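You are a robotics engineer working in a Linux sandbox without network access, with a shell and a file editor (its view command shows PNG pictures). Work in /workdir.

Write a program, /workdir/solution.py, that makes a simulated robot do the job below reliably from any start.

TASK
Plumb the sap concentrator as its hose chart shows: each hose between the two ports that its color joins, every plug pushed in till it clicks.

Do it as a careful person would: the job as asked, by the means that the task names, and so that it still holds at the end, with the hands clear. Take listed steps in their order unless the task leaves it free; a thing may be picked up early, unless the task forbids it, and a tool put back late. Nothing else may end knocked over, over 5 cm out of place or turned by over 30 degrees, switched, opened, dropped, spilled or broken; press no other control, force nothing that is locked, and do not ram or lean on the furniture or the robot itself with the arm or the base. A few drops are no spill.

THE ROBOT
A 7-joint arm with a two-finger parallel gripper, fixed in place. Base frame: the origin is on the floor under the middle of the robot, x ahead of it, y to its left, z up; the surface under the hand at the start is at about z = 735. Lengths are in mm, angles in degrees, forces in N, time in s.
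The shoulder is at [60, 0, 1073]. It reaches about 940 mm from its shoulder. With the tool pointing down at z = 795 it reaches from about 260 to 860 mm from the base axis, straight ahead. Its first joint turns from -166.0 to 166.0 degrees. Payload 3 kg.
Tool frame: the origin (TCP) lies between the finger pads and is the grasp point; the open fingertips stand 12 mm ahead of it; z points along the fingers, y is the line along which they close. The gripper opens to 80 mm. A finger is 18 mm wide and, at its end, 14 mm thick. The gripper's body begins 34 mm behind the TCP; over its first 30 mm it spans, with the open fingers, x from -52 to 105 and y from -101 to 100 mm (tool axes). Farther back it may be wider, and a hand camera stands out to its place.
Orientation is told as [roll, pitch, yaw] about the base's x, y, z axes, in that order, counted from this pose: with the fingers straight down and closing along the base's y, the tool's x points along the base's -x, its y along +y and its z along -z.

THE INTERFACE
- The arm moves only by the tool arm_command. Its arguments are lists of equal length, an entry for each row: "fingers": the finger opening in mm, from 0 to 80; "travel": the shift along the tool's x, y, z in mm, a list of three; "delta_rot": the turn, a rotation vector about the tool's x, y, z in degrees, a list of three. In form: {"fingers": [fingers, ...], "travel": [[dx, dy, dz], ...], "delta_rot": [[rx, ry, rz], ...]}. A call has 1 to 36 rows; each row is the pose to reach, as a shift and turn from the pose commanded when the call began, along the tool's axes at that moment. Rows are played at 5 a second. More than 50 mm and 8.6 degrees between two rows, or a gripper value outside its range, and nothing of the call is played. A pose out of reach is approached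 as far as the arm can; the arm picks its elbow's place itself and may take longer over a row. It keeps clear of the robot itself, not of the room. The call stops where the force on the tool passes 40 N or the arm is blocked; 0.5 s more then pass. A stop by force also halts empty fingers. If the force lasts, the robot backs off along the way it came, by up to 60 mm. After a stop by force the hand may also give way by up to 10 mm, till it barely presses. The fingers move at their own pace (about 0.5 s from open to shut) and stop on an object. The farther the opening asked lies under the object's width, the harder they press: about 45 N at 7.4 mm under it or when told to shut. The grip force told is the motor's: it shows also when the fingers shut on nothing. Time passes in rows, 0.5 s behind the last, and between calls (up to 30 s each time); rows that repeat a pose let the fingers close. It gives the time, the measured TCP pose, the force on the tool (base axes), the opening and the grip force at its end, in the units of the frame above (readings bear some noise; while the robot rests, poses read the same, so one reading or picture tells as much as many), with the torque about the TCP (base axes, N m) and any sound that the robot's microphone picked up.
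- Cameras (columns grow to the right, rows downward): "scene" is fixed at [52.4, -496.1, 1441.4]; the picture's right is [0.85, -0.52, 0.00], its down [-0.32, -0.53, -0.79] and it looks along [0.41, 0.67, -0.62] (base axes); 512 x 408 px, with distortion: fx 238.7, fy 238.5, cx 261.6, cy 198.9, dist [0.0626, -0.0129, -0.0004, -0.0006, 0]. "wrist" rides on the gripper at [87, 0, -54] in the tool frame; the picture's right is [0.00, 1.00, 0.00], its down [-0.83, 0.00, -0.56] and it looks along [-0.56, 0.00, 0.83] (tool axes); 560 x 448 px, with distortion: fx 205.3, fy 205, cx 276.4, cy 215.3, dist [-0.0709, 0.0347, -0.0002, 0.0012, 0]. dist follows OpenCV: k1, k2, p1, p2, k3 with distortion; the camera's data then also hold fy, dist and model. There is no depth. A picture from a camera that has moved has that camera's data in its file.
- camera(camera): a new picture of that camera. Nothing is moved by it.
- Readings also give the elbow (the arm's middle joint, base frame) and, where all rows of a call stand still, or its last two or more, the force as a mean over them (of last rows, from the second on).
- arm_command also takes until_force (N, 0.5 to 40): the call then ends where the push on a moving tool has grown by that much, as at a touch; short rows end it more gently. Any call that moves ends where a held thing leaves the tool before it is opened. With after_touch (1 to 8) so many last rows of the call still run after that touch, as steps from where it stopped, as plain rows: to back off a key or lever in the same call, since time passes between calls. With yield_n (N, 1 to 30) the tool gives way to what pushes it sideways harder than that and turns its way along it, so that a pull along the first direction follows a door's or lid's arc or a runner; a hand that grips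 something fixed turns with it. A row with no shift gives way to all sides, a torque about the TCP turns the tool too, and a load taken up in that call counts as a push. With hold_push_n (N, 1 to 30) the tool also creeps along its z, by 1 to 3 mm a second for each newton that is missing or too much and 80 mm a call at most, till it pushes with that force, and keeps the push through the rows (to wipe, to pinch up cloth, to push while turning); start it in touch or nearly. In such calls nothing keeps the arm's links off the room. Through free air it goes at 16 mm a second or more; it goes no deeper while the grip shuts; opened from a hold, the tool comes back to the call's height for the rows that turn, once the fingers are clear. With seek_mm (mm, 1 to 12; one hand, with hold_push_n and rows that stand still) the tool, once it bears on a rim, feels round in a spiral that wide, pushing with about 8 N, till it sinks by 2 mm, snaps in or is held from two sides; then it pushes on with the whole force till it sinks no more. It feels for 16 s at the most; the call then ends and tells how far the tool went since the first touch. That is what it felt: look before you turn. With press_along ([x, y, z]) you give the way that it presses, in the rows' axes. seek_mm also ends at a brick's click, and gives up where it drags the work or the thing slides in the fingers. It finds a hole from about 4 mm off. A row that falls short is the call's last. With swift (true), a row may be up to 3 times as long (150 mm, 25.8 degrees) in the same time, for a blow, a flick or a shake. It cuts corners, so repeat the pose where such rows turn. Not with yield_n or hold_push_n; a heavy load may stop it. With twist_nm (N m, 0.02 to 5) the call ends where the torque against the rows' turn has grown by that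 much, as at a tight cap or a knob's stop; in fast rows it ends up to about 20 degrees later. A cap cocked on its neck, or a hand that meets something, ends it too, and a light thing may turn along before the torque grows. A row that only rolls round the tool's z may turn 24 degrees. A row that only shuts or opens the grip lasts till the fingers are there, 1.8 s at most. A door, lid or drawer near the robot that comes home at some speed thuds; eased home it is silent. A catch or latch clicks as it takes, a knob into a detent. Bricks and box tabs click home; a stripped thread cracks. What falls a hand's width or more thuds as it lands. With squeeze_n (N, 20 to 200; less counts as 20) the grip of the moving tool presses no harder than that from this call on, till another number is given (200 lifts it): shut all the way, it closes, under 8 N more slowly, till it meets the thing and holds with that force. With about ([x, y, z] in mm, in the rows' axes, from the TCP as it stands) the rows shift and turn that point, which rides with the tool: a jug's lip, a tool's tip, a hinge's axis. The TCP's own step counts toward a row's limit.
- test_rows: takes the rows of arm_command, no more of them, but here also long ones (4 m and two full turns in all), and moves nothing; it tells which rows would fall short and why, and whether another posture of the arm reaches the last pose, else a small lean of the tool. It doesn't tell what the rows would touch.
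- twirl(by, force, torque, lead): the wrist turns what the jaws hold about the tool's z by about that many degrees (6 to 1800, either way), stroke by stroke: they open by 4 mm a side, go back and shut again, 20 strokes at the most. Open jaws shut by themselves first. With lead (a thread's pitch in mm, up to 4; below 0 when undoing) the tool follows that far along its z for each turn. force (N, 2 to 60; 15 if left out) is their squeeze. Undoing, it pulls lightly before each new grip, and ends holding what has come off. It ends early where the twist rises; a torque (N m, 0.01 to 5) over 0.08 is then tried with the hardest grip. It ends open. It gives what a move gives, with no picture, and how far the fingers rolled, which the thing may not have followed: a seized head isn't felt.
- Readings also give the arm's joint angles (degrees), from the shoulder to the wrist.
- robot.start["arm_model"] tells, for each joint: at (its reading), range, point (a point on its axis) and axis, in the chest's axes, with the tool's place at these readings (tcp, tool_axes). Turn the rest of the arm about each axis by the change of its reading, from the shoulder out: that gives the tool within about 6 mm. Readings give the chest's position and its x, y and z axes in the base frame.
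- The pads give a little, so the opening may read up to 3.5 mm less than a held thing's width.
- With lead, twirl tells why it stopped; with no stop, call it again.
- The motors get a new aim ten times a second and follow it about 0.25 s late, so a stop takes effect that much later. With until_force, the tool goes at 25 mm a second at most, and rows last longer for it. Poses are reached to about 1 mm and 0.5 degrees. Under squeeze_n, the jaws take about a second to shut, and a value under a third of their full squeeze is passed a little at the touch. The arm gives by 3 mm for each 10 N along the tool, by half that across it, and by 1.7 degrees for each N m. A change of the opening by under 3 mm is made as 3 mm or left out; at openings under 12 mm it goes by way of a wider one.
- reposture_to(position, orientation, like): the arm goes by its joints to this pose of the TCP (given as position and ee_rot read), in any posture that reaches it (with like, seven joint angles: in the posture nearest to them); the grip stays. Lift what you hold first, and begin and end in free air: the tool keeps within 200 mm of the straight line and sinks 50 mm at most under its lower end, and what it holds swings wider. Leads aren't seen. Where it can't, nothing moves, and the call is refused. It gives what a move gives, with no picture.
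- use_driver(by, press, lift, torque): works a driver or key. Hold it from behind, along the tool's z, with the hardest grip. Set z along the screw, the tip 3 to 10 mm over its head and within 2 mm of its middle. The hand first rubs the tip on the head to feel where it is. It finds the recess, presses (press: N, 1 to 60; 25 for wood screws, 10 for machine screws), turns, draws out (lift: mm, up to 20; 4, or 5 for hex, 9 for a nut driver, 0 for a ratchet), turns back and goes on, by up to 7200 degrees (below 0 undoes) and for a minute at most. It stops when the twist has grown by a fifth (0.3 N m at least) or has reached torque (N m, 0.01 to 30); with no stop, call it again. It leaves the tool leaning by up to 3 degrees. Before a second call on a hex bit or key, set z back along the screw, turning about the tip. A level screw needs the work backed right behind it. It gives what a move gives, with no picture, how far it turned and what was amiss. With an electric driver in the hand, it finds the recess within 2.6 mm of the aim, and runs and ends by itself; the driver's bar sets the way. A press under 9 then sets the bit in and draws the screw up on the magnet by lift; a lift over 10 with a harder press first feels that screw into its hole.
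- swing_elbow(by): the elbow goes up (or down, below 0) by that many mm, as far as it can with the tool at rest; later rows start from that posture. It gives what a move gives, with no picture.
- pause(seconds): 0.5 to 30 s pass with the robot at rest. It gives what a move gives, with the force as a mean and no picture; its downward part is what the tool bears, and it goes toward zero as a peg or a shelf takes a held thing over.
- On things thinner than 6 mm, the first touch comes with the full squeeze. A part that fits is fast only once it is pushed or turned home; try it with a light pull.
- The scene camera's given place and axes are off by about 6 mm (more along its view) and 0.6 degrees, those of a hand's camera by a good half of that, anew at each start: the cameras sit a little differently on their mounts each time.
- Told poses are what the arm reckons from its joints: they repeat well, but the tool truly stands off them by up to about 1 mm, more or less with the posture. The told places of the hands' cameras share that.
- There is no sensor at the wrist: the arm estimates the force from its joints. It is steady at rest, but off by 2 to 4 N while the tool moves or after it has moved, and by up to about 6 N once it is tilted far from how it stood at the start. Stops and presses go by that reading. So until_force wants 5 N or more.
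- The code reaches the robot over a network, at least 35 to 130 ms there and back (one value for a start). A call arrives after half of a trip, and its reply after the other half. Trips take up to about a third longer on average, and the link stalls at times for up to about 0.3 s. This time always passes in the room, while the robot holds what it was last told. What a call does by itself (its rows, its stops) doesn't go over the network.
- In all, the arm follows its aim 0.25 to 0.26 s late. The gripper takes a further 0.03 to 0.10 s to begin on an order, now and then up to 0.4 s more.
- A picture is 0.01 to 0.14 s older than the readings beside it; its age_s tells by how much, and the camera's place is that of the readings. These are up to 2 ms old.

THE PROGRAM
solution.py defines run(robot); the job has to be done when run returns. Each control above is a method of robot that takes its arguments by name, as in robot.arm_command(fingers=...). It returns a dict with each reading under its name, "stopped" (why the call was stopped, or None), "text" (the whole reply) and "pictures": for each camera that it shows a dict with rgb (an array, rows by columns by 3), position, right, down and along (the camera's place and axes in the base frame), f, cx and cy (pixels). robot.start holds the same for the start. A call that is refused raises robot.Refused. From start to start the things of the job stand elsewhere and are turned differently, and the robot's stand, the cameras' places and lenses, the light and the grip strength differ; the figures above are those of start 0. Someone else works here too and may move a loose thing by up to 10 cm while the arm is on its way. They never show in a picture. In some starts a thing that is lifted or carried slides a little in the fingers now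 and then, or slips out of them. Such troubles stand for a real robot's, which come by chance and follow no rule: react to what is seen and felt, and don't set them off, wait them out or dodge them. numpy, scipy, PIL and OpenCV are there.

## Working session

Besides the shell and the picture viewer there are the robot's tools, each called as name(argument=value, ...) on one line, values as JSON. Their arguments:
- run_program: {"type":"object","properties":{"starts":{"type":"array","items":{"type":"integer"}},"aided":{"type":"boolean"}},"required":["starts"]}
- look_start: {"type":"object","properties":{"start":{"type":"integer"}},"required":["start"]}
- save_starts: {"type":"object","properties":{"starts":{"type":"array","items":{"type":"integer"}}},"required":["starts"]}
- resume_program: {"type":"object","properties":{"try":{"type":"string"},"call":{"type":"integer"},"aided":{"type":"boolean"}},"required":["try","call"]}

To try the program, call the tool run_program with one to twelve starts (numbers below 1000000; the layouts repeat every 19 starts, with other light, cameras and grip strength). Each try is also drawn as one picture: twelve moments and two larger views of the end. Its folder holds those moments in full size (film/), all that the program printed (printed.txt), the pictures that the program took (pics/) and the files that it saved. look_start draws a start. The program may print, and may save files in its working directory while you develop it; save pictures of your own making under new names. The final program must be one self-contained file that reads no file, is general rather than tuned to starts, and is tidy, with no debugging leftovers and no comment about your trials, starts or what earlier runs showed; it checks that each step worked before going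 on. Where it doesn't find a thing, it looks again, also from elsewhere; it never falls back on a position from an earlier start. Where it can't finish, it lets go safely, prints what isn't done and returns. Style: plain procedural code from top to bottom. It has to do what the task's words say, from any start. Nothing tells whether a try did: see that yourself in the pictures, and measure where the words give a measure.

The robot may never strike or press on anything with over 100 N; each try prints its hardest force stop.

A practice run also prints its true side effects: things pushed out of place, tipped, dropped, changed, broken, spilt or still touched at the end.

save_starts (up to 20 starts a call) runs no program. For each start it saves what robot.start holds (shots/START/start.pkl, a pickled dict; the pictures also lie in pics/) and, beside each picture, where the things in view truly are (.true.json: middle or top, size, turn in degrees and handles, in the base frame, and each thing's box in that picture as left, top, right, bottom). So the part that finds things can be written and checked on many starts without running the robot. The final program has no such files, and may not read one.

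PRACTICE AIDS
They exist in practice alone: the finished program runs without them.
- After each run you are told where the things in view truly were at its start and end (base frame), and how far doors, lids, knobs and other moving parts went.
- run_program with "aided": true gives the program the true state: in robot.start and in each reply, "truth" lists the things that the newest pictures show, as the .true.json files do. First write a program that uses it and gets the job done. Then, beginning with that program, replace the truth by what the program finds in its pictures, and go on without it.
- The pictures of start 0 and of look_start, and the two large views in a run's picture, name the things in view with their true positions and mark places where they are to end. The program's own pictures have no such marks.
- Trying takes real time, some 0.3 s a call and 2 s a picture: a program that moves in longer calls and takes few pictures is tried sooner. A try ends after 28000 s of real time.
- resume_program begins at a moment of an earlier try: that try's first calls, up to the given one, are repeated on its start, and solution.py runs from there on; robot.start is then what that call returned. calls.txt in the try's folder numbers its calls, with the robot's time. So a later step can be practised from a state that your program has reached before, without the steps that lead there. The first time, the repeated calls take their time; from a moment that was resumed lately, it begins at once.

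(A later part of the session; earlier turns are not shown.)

View /workdir/work/m0.png

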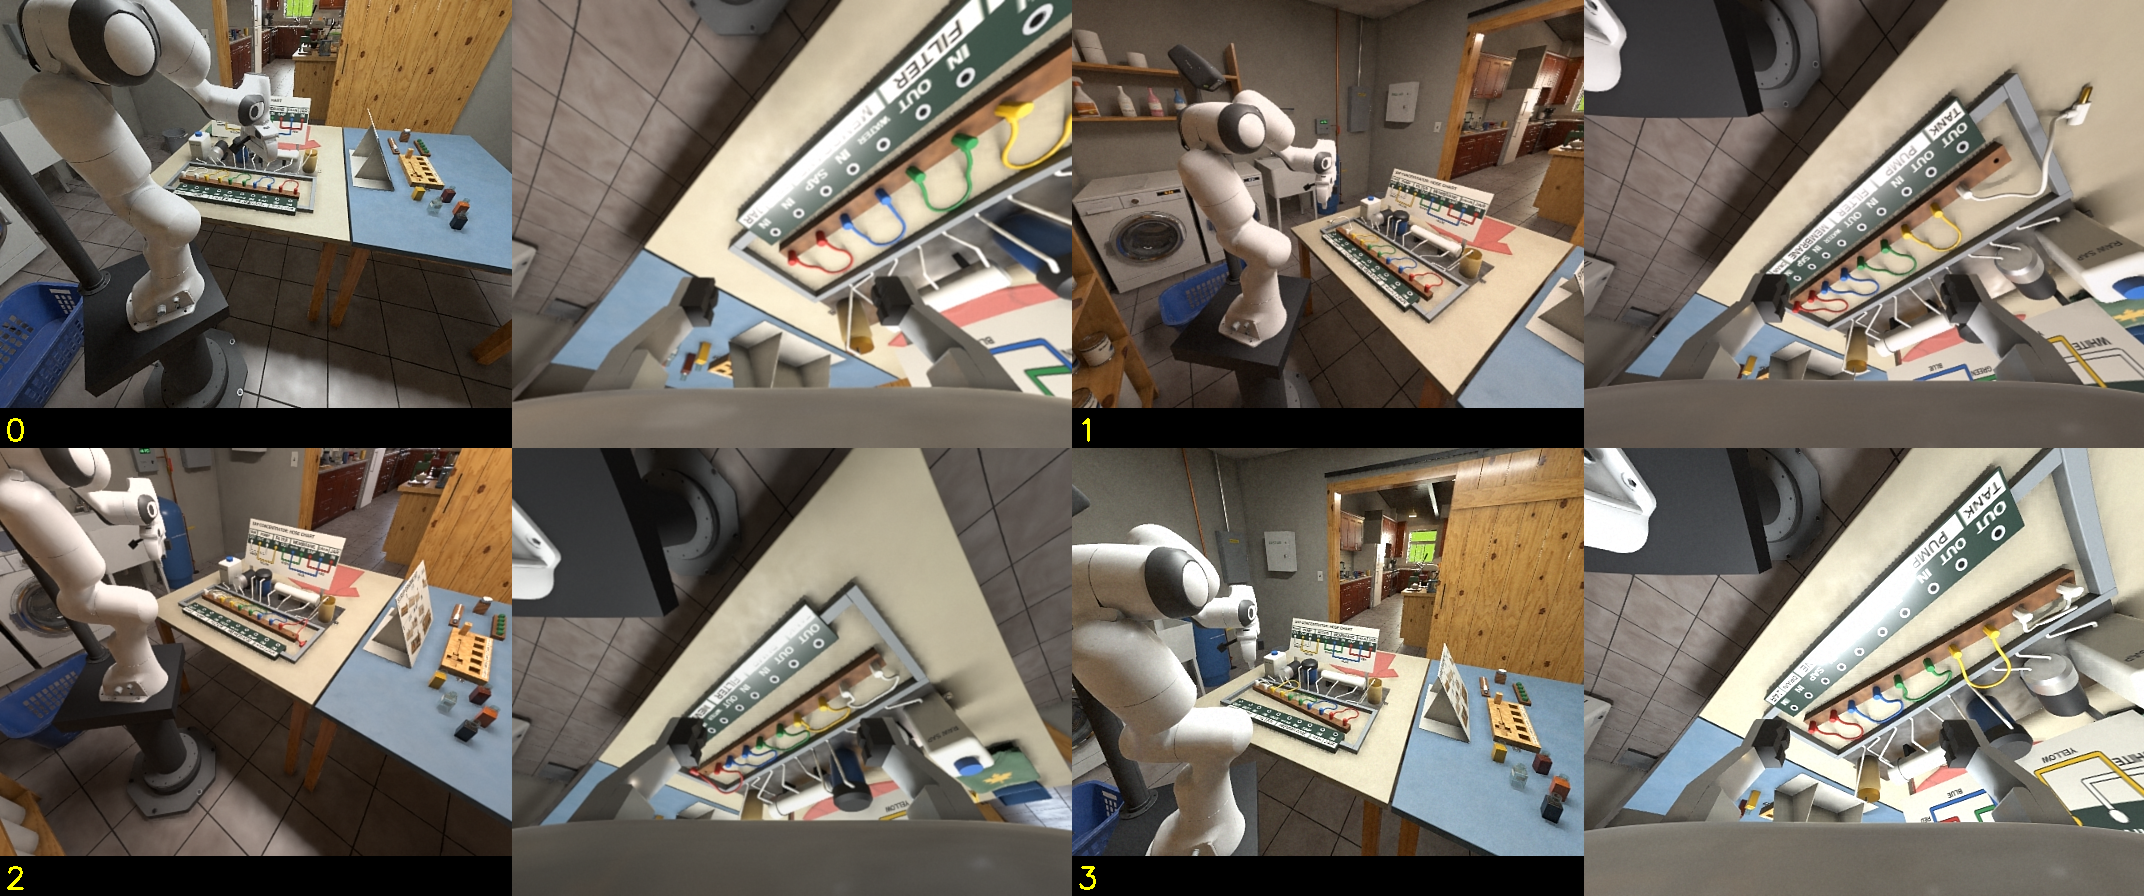

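View /workdir/work/m4.png

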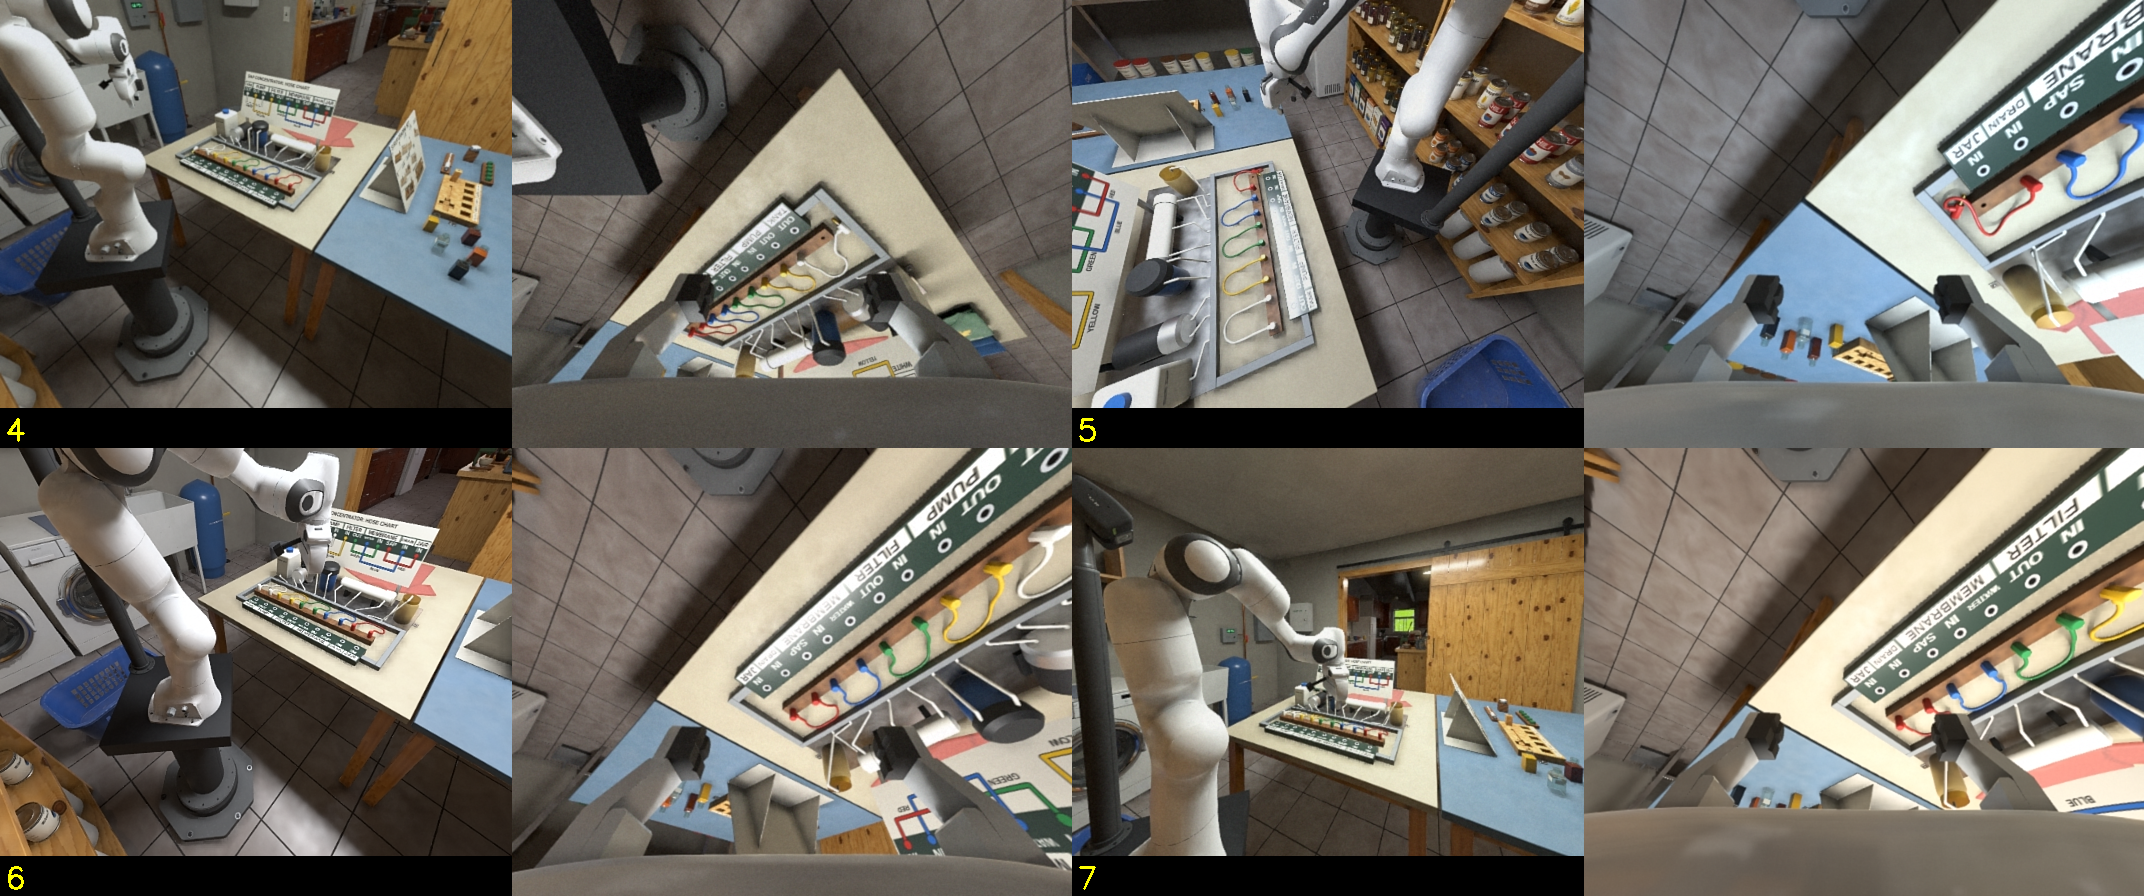

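View /workdir/work/m8.png

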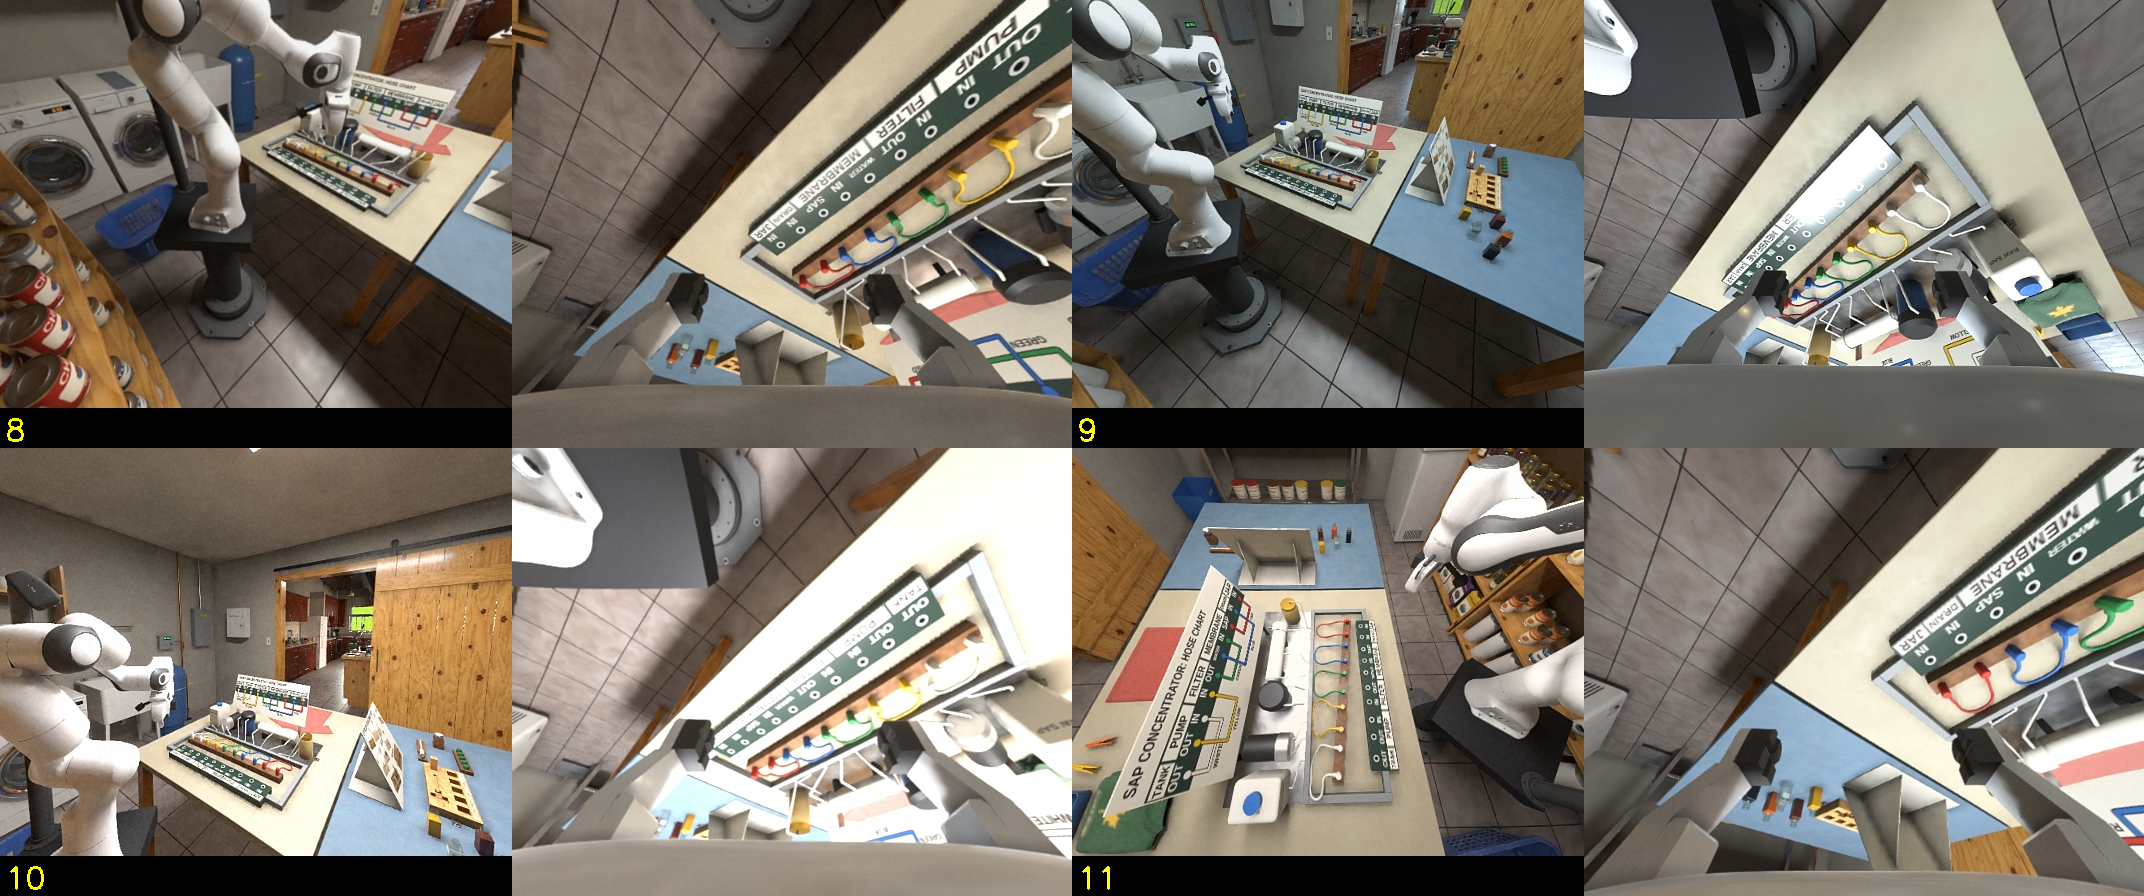

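View /workdir/work/m12.png

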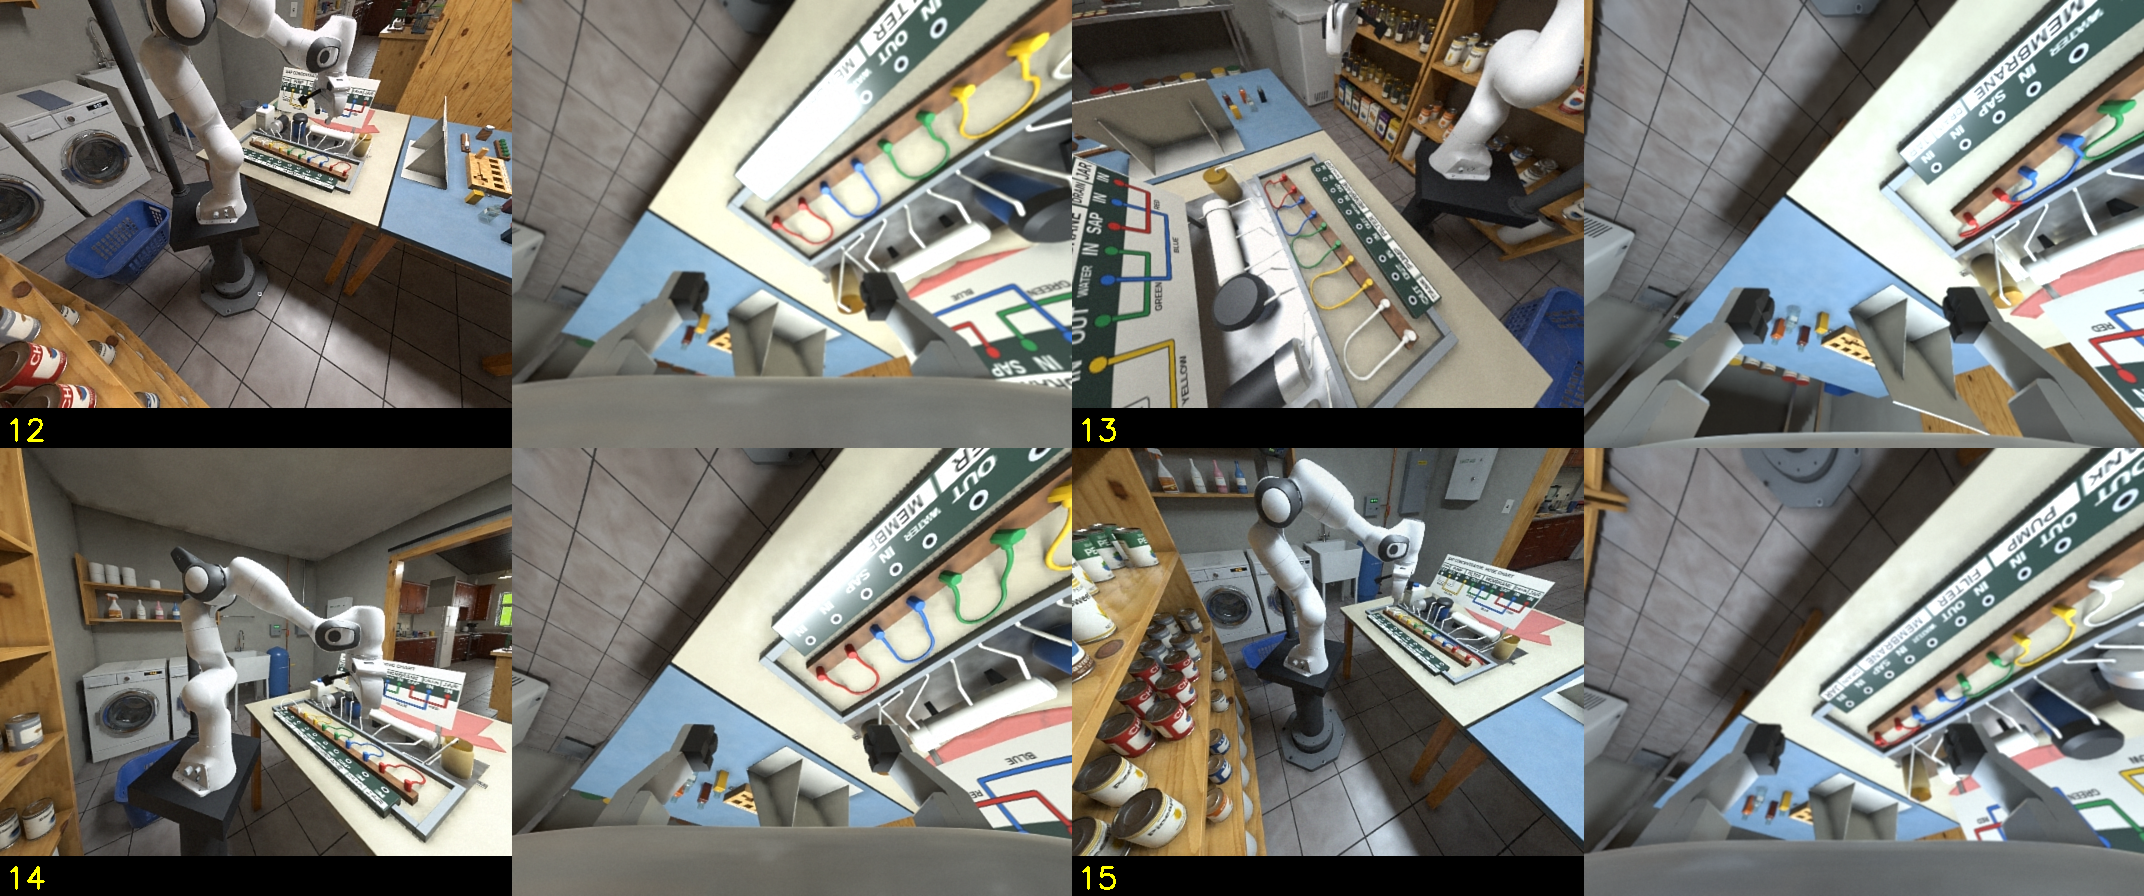

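View /workdir/work/m16.png

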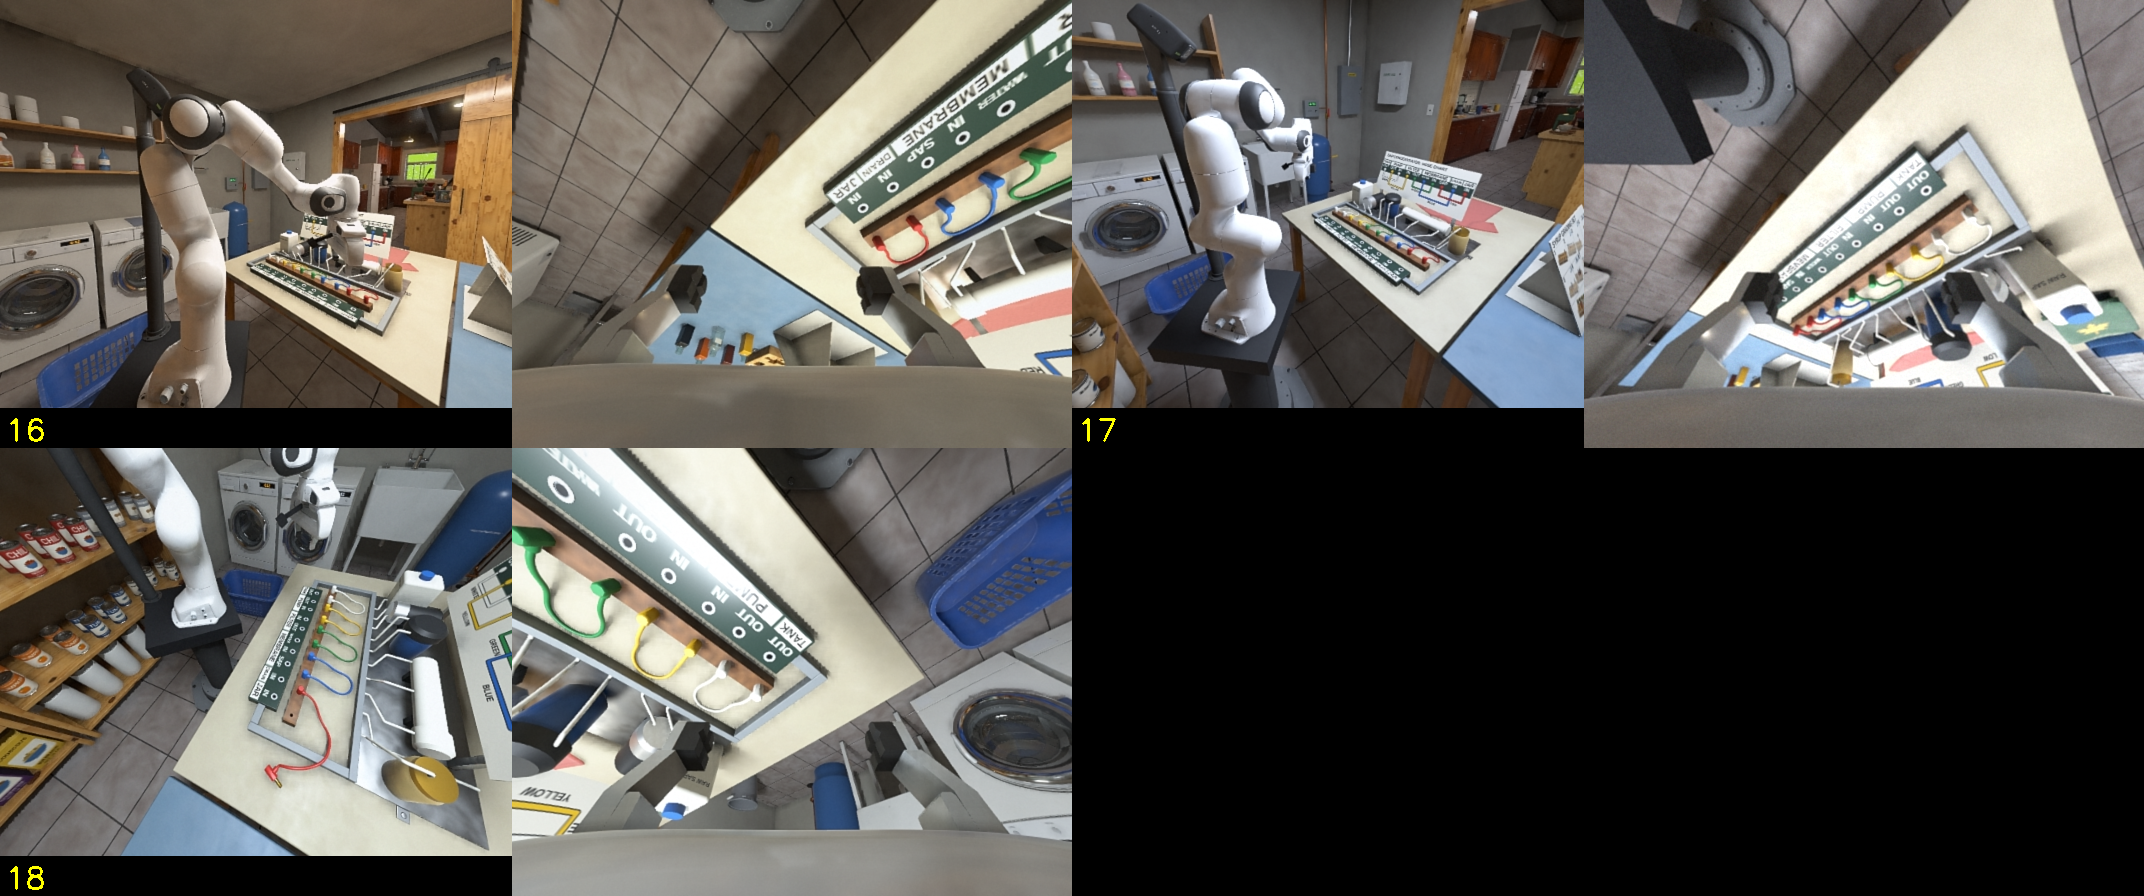

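```bash
cd /workdir; cat > work/base.py <<'E'
import numpy as np, cv2, pickle, time
from scipy.spatial.transform import Rotation as Rot
R0=np.diag([-1.,1,-1])
def pose_of(r):
    return np.array(r['position'],float), Rot.from_euler('xyz',r['ee_rot'],degrees=True).as_matrix()@R0
class S: pass
def init(robot):
    S.robot=robot; S.last=robot.start; S.p,S.R=pose_of(robot.start); S.w=robot.start['width']; S.log=[]
def brief(r):
    return ' '.join(f"{k}={r.get(k)}" for k in ('clock','position','ee_rot','wrist_force','moment','width','finger_force','stopped'))
def move(p,R=None,w=None,step=40,astep=7,hold=1,**kw):
    R=S.R if R is None else R; w=S.w if w is None else w
    p=np.array(p,float)
    while True:
        d=S.R.T@(p-S.p); rv=Rot.from_matrix(S.R.T@R).as_rotvec(degrees=True)
        n=max(1,int(np.ceil(max(np.linalg.norm(d)/step,np.linalg.norm(rv)/astep))))
        m=min(n,36-hold)
        fr=[(i+1)/n for i in range(m)]+[m/n]*hold
        r=S.robot.arm_command(fingers=[float(w)]*len(fr),travel=[(d*f).tolist() for f in fr],delta_rot=[(rv*f).tolist() for f in fr],**kw)
        S.last=r; S.w=w
        if r['stopped']:
            S.p,S.R=pose_of(r); print('STOP',r['text']); return r
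        S.p=S.p+S.R@d*fr[-1]; S.R=S.R@Rot.from_rotvec(rv*fr[-1],degrees=True).as_matrix()
        if m==n: return r
def down(yaw,pitch=0,roll=0):
    return Rot.from_euler('xyz',[roll,pitch,yaw],degrees=True).as_matrix()@R0
def snap(tag,cam='wrist'):
    r=S.robot.camera(camera=cam)
    S.log.append((tag,r,S.last)); return r
def dump(name='log.pkl'):
    pickle.dump(S.log,open(name,'wb'))
E
cat > work/e1.py <<'E'
def run(robot):
    init(robot)
    T=robot.start['truth']
    T=T['things'] if isinstance(T,dict) else T
    rest=[t for t in T if t['name']=='hose rest'][0]
    a=np.radians(rest['yaw']); u=np.array([np.cos(a),np.sin(a),0]); v=np.array([-u[1],u[0],0]); z=np.array([0,0,1.])
    c=np.array(rest['centre']); c[2]=0
    yaw=rest['yaw']+90
    P=lambda a,b,h:c+a*u+b*v+h*z
    r=move(P(0,-30,1000),down(yaw)); print(r['text']); print(r.keys(), r['pictures'].keys()); print(S.p)
    r=snap('top'); print(r['text'], r.keys())
    r=move(P(0,-30,1000),down(yaw,30)); print(brief(r),S.p); snap('top30')
    r=move(P(0,-60,1000),down(yaw,-35)); print(brief(r),S.p); snap('chart')
    r=move(P(0,-100,1000),down(yaw,-50)); print(brief(r),S.p); snap('chart2')
    for a in (-250,-100,100,250):
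        r=move(P(a,0,860),down(yaw)); print(brief(r),S.p); snap(f'low{a}')
    r=move(P(156,0,805),down(yaw),w=35); print(brief(r),S.p); snap(f'close')
    r=move(P(156,-60,805),down(yaw),w=35); print(brief(r),S.p); snap(f'close2')
    r=move(P(156,0,900),down(yaw),w=80)
    r=move(P(156,0,830),down(yaw-70),w=80);  print(brief(r),S.p); snap(f'side')
    snap('sc','scene')
    dump()
E
cat work/base.py work/e1.py > solution.py
```

```text
(no output)
```

run_program(starts=[0], aided=true)

```text
start 0: the program ran to its end; ended at 27 s after 24 calls; force stops 0; side effects: none; picture: runs/003_start0/film.png
truly, at the start (base frame, mm): white hose middle [353.0, 646.0, 751.0]; white hose plug middle [268.0, 616.0, 766.0], turned -46.0 degrees; white hose plug middle [318.0, 564.0, 766.0], turned -48.0 degrees; yellow hose middle [441.0, 554.0, 751.0]; yellow hose plug middle [357.0, 523.0, 766.0], turned -46.0 degrees; yellow hose plug middle [406.0, 471.0, 766.0], turned -47.0 degrees; green hose middle [529.0, 461.0, 751.0]; green hose plug middle [445.0, 430.0, 766.0], turned -47.0 degrees; green hose plug middle [494.0, 378.0, 766.0], turned -47.0 degrees; blue hose middle [617.0, 368.0, 751.0]; blue hose plug middle [533.0, 337.0, 766.0], turned -47.0 degrees; blue hose plug middle [582.0, 285.0, 766.0], turned -47.0 degrees; red hose middle [705.0, 275.0, 751.0]; red hose plug middle [620.0, 244.0, 766.0], turned -47.0 degrees; red hose plug middle [670.0, 192.0, 766.0], turned -47.0 degrees; hose rest middle [466.0, 401.0, 748.0], turned -47.0 degrees
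truly, at the end (base frame, mm): white hose middle [353.0, 646.0, 751.0]; white hose plug middle [268.0, 616.0, 766.0], turned -46.0 degrees; white hose plug middle [318.0, 564.0, 766.0], turned -48.0 degrees; yellow hose middle [441.0, 554.0, 751.0]; yellow hose plug middle [357.0, 523.0, 766.0], turned -46.0 degrees; yellow hose plug middle [406.0, 471.0, 766.0], turned -47.0 degrees; green hose middle [529.0, 461.0, 751.0]; green hose plug middle [445.0, 430.0, 766.0], turned -47.0 degrees; green hose plug middle [494.0, 378.0, 766.0], turned -47.0 degrees; blue hose middle [617.0, 368.0, 751.0]; blue hose plug middle [533.0, 337.0, 766.0], turned -47.0 degrees; blue hose plug middle [582.0, 285.0, 766.0], turned -47.0 degrees; red hose middle [705.0, 275.0, 751.0]; red hose plug middle [620.0, 244.0, 766.0], turned -47.0 degrees; red hose plug middle [670.0, 192.0, 766.0], turned -47.0 degrees; hose rest middle [466.0, 401.0, 748.0], turned -47.0 degrees
]
chest axes: [[1.0, 0.0001, 0.0], [-0.0001, 1.0, 0.0], [0.0, 0.0, 1.0]]
dict_keys(['stopped', 'text', 'clock', 'position', 'ee_rot', 'wrist_force', 'moment', 'width', 'finger_force', 'joint angles', 'elbow', "joints allow a turn about the tool's z of", 'chest position', 'chest axes', 'truth', 'pictures']) dict_keys([])
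[ 444.05938895  380.5400492  1000.        ]
taken dict_keys(['stopped', 'text', 'taken', 'truth', 'pictures'])
clock=4.1 position=[444.4, 380.7, 1000.8] ee_rot=[0.0, 30.1, 43.1] wrist_force=[0.8, -3.3, 0.7] moment=[0.28, 0.07, -0.06] width=80.0 finger_force=0.2 stopped=None [ 444.05938895  380.5400492  1000.        ]
clock=7.0 position=[421.9, 360.1, 1000.5] ee_rot=[0.1, -35.0, 43.0] wrist_force=[0.2, 0.5, -1.6] moment=[-0.01, 0.05, -0.06] width=80.0 finger_force=0.1 stopped=None [ 422.1187779  360.0800984 1000.       ]
clock=8.6 position=[392.9, 332.9, 999.8] ee_rot=[-0.1, -50.1, 43.0] wrist_force=[-0.1, 0.7, -2.4] moment=[-0.05, 0.01, -0.09] width=80.0 finger_force=0.1 stopped=None [ 392.86462984  332.80016399 1000.        ]
clock=14.1 position=[295.7, 583.5, 859.4] ee_rot=[0.0, 0.0, 42.8] wrist_force=[0.0, -1.3, -2.9] moment=[0.25, -0.08, 0.1] width=80.0 finger_force=0.1 stopped=None [295.50040998 583.8384254  860.        ]
clock=16.0 position=[398.0, 473.6, 860.1] ee_rot=[0.1, -0.1, 42.8] wrist_force=[1.3, -0.5, 0.3] moment=[-0.02, 0.12, -0.04] width=80.0 finger_force=0.2 stopped=None [397.80016399 474.13537016 860.        ]
clock=17.9 position=[534.0, 327.2, 859.8] ee_rot=[0.1, -0.1, 42.8] wrist_force=[-0.4, -0.8, -0.5] moment=[0.03, -0.01, 0.14] width=80.0 finger_force=0.1 stopped=None [534.19983601 327.86462984 860.        ]
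clock=19.6 position=[636.7, 217.8, 859.9] ee_rot=[0.1, -0.1, 42.8] wrist_force=[1.2, -1.5, -1.6] moment=[0.24, 0.06, -0.02] width=80.0 finger_force=0.0 stopped=None [636.49959002 218.1615746  860.        ]
clock=21.2 position=[572.5, 286.7, 804.9] ee_rot=[0.0, -0.1, 43.1] wrist_force=[-0.6, -1.7, 0.3] moment=[0.11, -0.03, -0.08] width=35.2 finger_force=0.0 stopped=None [572.39174417 286.90882255 805.        ]
clock=22.5 position=[527.8, 246.0, 804.7] ee_rot=[0.1, -0.2, 43.2] wrist_force=[0.1, -0.6, -1.1] moment=[0.11, -0.02, 0.11] width=35.2 finger_force=0.1 stopped=None [528.51052207 245.98892094 805.        ]
clock=27.1 position=[572.4, 286.9, 829.9] ee_rot=[-0.1, 0.1, -27.2] wrist_force=[0.0, -2.1, -0.1] moment=[0.21, 0.0, 0.04] width=80.0 finger_force=0.0 stopped=None [572.39174417 286.90882255 830.        ]
```

```bash
cd /workdir; ls runs/003_start0 runs/003_start0/pics; head -30 runs/003_start0/printed.txt; cat runs/003_start0/calls.txt | cut -c1-200 | head -8; cat > work/grid.py <<'E'
import sys,numpy as np,cv2
out=sys.argv[1]; cols=int(sys.argv[2]); sc=float(sys.argv[3]); ims=[]
for f in sys.argv[4:]:
    im=cv2.imread(f); c=np.zeros((448,560,3),np.uint8); h,w=min(448,im.shape[0]),min(560,im.shape[1]); c[:h,:w]=im[:h,:w]
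    c=cv2.resize(c,None,fx=sc,fy=sc,interpolation=cv2.INTER_CUBIC if sc>=1 else cv2.INTER_AREA); cv2.putText(c,f.split('/')[-1],(5,c.shape[0]-8),0,.6,(0,255,255),2); ims.append(c)
while len(ims)%cols: ims.append(np.zeros_like(ims[0]))
cv2.imwrite(out,np.vstack([np.hstack(ims[i:i+cols]) for i in range(0,len(ims),cols)]))
E
python3 work/grid.py work/g.png 3 1.2 runs/003_start0/pics/*wrist.png
```

```text
runs/003_start0:
calls.txt
film
film.png
log.pkl
pics
printed.txt
solution.py

runs/003_start0/pics:
000_scene.json
000_scene.png
000_wrist.json
000_wrist.png
002_wrist.json
002_wrist.png
004_wrist.json
004_wrist.png
007_wrist.json
007_wrist.png
009_wrist.json
009_wrist.png
012_wrist.json
012_wrist.png
014_wrist.json
014_wrist.png
016_wrist.json
016_wrist.png
019_wrist.json
019_wrist.png
021_wrist.json
021_wrist.png
023_wrist.json
023_wrist.png
027_wrist.json
027_wrist.png
028_scene.json
028_scene.png
clock: 2.2
position: [443.7, 381.0, 999.6]
ee_rot: [0.0, -0.1, 43.1]
wrist_force: [0.4, -1.9, -0.9]
moment: [0.26, 0.0, -0.03]
width: 80.0
finger_force: 0.1
joint angles: [34.7, 3.6, 10.2, 125.4, -0.8, 51.0, 2.2]
elbow: [134.0, 68.9, 1383.0]
joints allow a turn about the tool's z of: [110.0, -210.0]
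chest position: [-0.0, -0.0, 1073.1]
chest axes: [[1.0, 0.0001, 0.0], [-0.0001, 1.0, 0.0], [0.0, 0.0, 1.0]]
dict_keys(['stopped', 'text', 'clock', 'position', 'ee_rot', 'wrist_force', 'moment', 'width', 'finger_force', 'joint angles', 'elbow', "joints allow a turn about the tool's z of", 'chest position', 'chest axes', 'truth', 'pictures']) dict_keys([])
[ 444.05938895  380.5400492  1000.        ]
taken dict_keys(['stopped', 'text', 'taken', 'truth', 'pictures'])
clock=4.1 position=[444.4, 380.7, 1000.8] ee_rot=[0.0, 30.1, 43.1] wrist_force=[0.8, -3.3, 0.7] moment=[0.28, 0.07, -0.06] width=80.0 finger_force=0.2 stopped=None [ 444.05938895  380.5400492  1000.        ]
clock=7.0 position=[421.9, 360.1, 1000.5] ee_rot=[0.1, -35.0, 43.0] wrist_force=[0.2, 0.5, -1.6] moment=[-0.01, 0.05, -0.06] width=80.0 finger_force=0.1 stopped=None [ 422.1187779  360.0800984 1000.       ]
clock=8.6 position=[392.9, 332.9, 999.8] ee_rot=[-0.1, -50.1, 43.0] wrist_force=[-0.1, 0.7, -2.4] moment=[-0.05, 0.01, -0.09] width=80.0 finger_force=0.1 stopped=None [ 392.86462984  332.80016399 1000.        ]
clock=14.1 position=[295.7, 583.5, 859.4] ee_rot=[0.0, 0.0, 42.8] wrist_force=[0.0, -1.3, -2.9] moment=[0.25, -0.08, 0.1] width=80.0 finger_force=0.1 stopped=None [295.50040998 583.8384254  860.        ]
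clock=16.0 position=[398.0, 473.6, 860.1] ee_rot=[0.1, -0.1, 42.8] wrist_force=[1.3, -0.5, 0.3] moment=[-0.02, 0.12, -0.04] width=80.0 finger_force=0.2 stopped=None [397.80016399 474.13537016 860.        ]
clock=17.9 position=[534.0, 327.2, 859.8] ee_rot=[0.1, -0.1, 42.8] wrist_force=[-0.4, -0.8, -0.5] moment=[0.03, -0.01, 0.14] width=80.0 finger_force=0.1 stopped=None [534.19983601 327.86462984 860.        ]
clock=19.6 position=[636.7, 217.8, 859.9] ee_rot=[0.1, -0.1, 42.8] wrist_force=[1.2, -1.5, -1.6] moment=[0.24, 0.06, -0.02] width=80.0 finger_force=0.0 stopped=None [636.49959002 218.1615746  860.        ]
clock=21.2 position=[572.5, 286.7, 804.9] ee_rot=[0.0, -0.1, 43.1] wrist_force=[-0.6, -1.7, 0.3] moment=[0.11, -0.03, -0.08] width=35.2 finger_force=0.0 stopped=None [572.39174417 286.90882255 805.        ]
clock=22.5 position=[527.8, 246.0, 804.7] ee_rot=[0.1, -0.2, 43.2] wrist_force=[0.1, -0.6, -1.1] moment=[0.11, -0.02, 0.11] width=35.2 finger_force=0.1 stopped=None [528.51052207 245.98892094 805.        ]
clock=27.1 position=[572.4, 286.9, 829.9] ee_rot=[-0.1, 0.1, -27.2] wrist_force=[0.0, -2.1, -0.1] moment=[0.21, 0.0, 0.04] width=80.0 finger_force=0.0 stopped=None [572.39174417 286.90882255 830.        ]
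1 2.2 s arm_command
2 2.3 s camera
3 4.1 s arm_command
4 4.2 s camera
5 7.0 s arm_command
6 7.1 s camera
7 8.6 s arm_command
8 8.7 s camera
```

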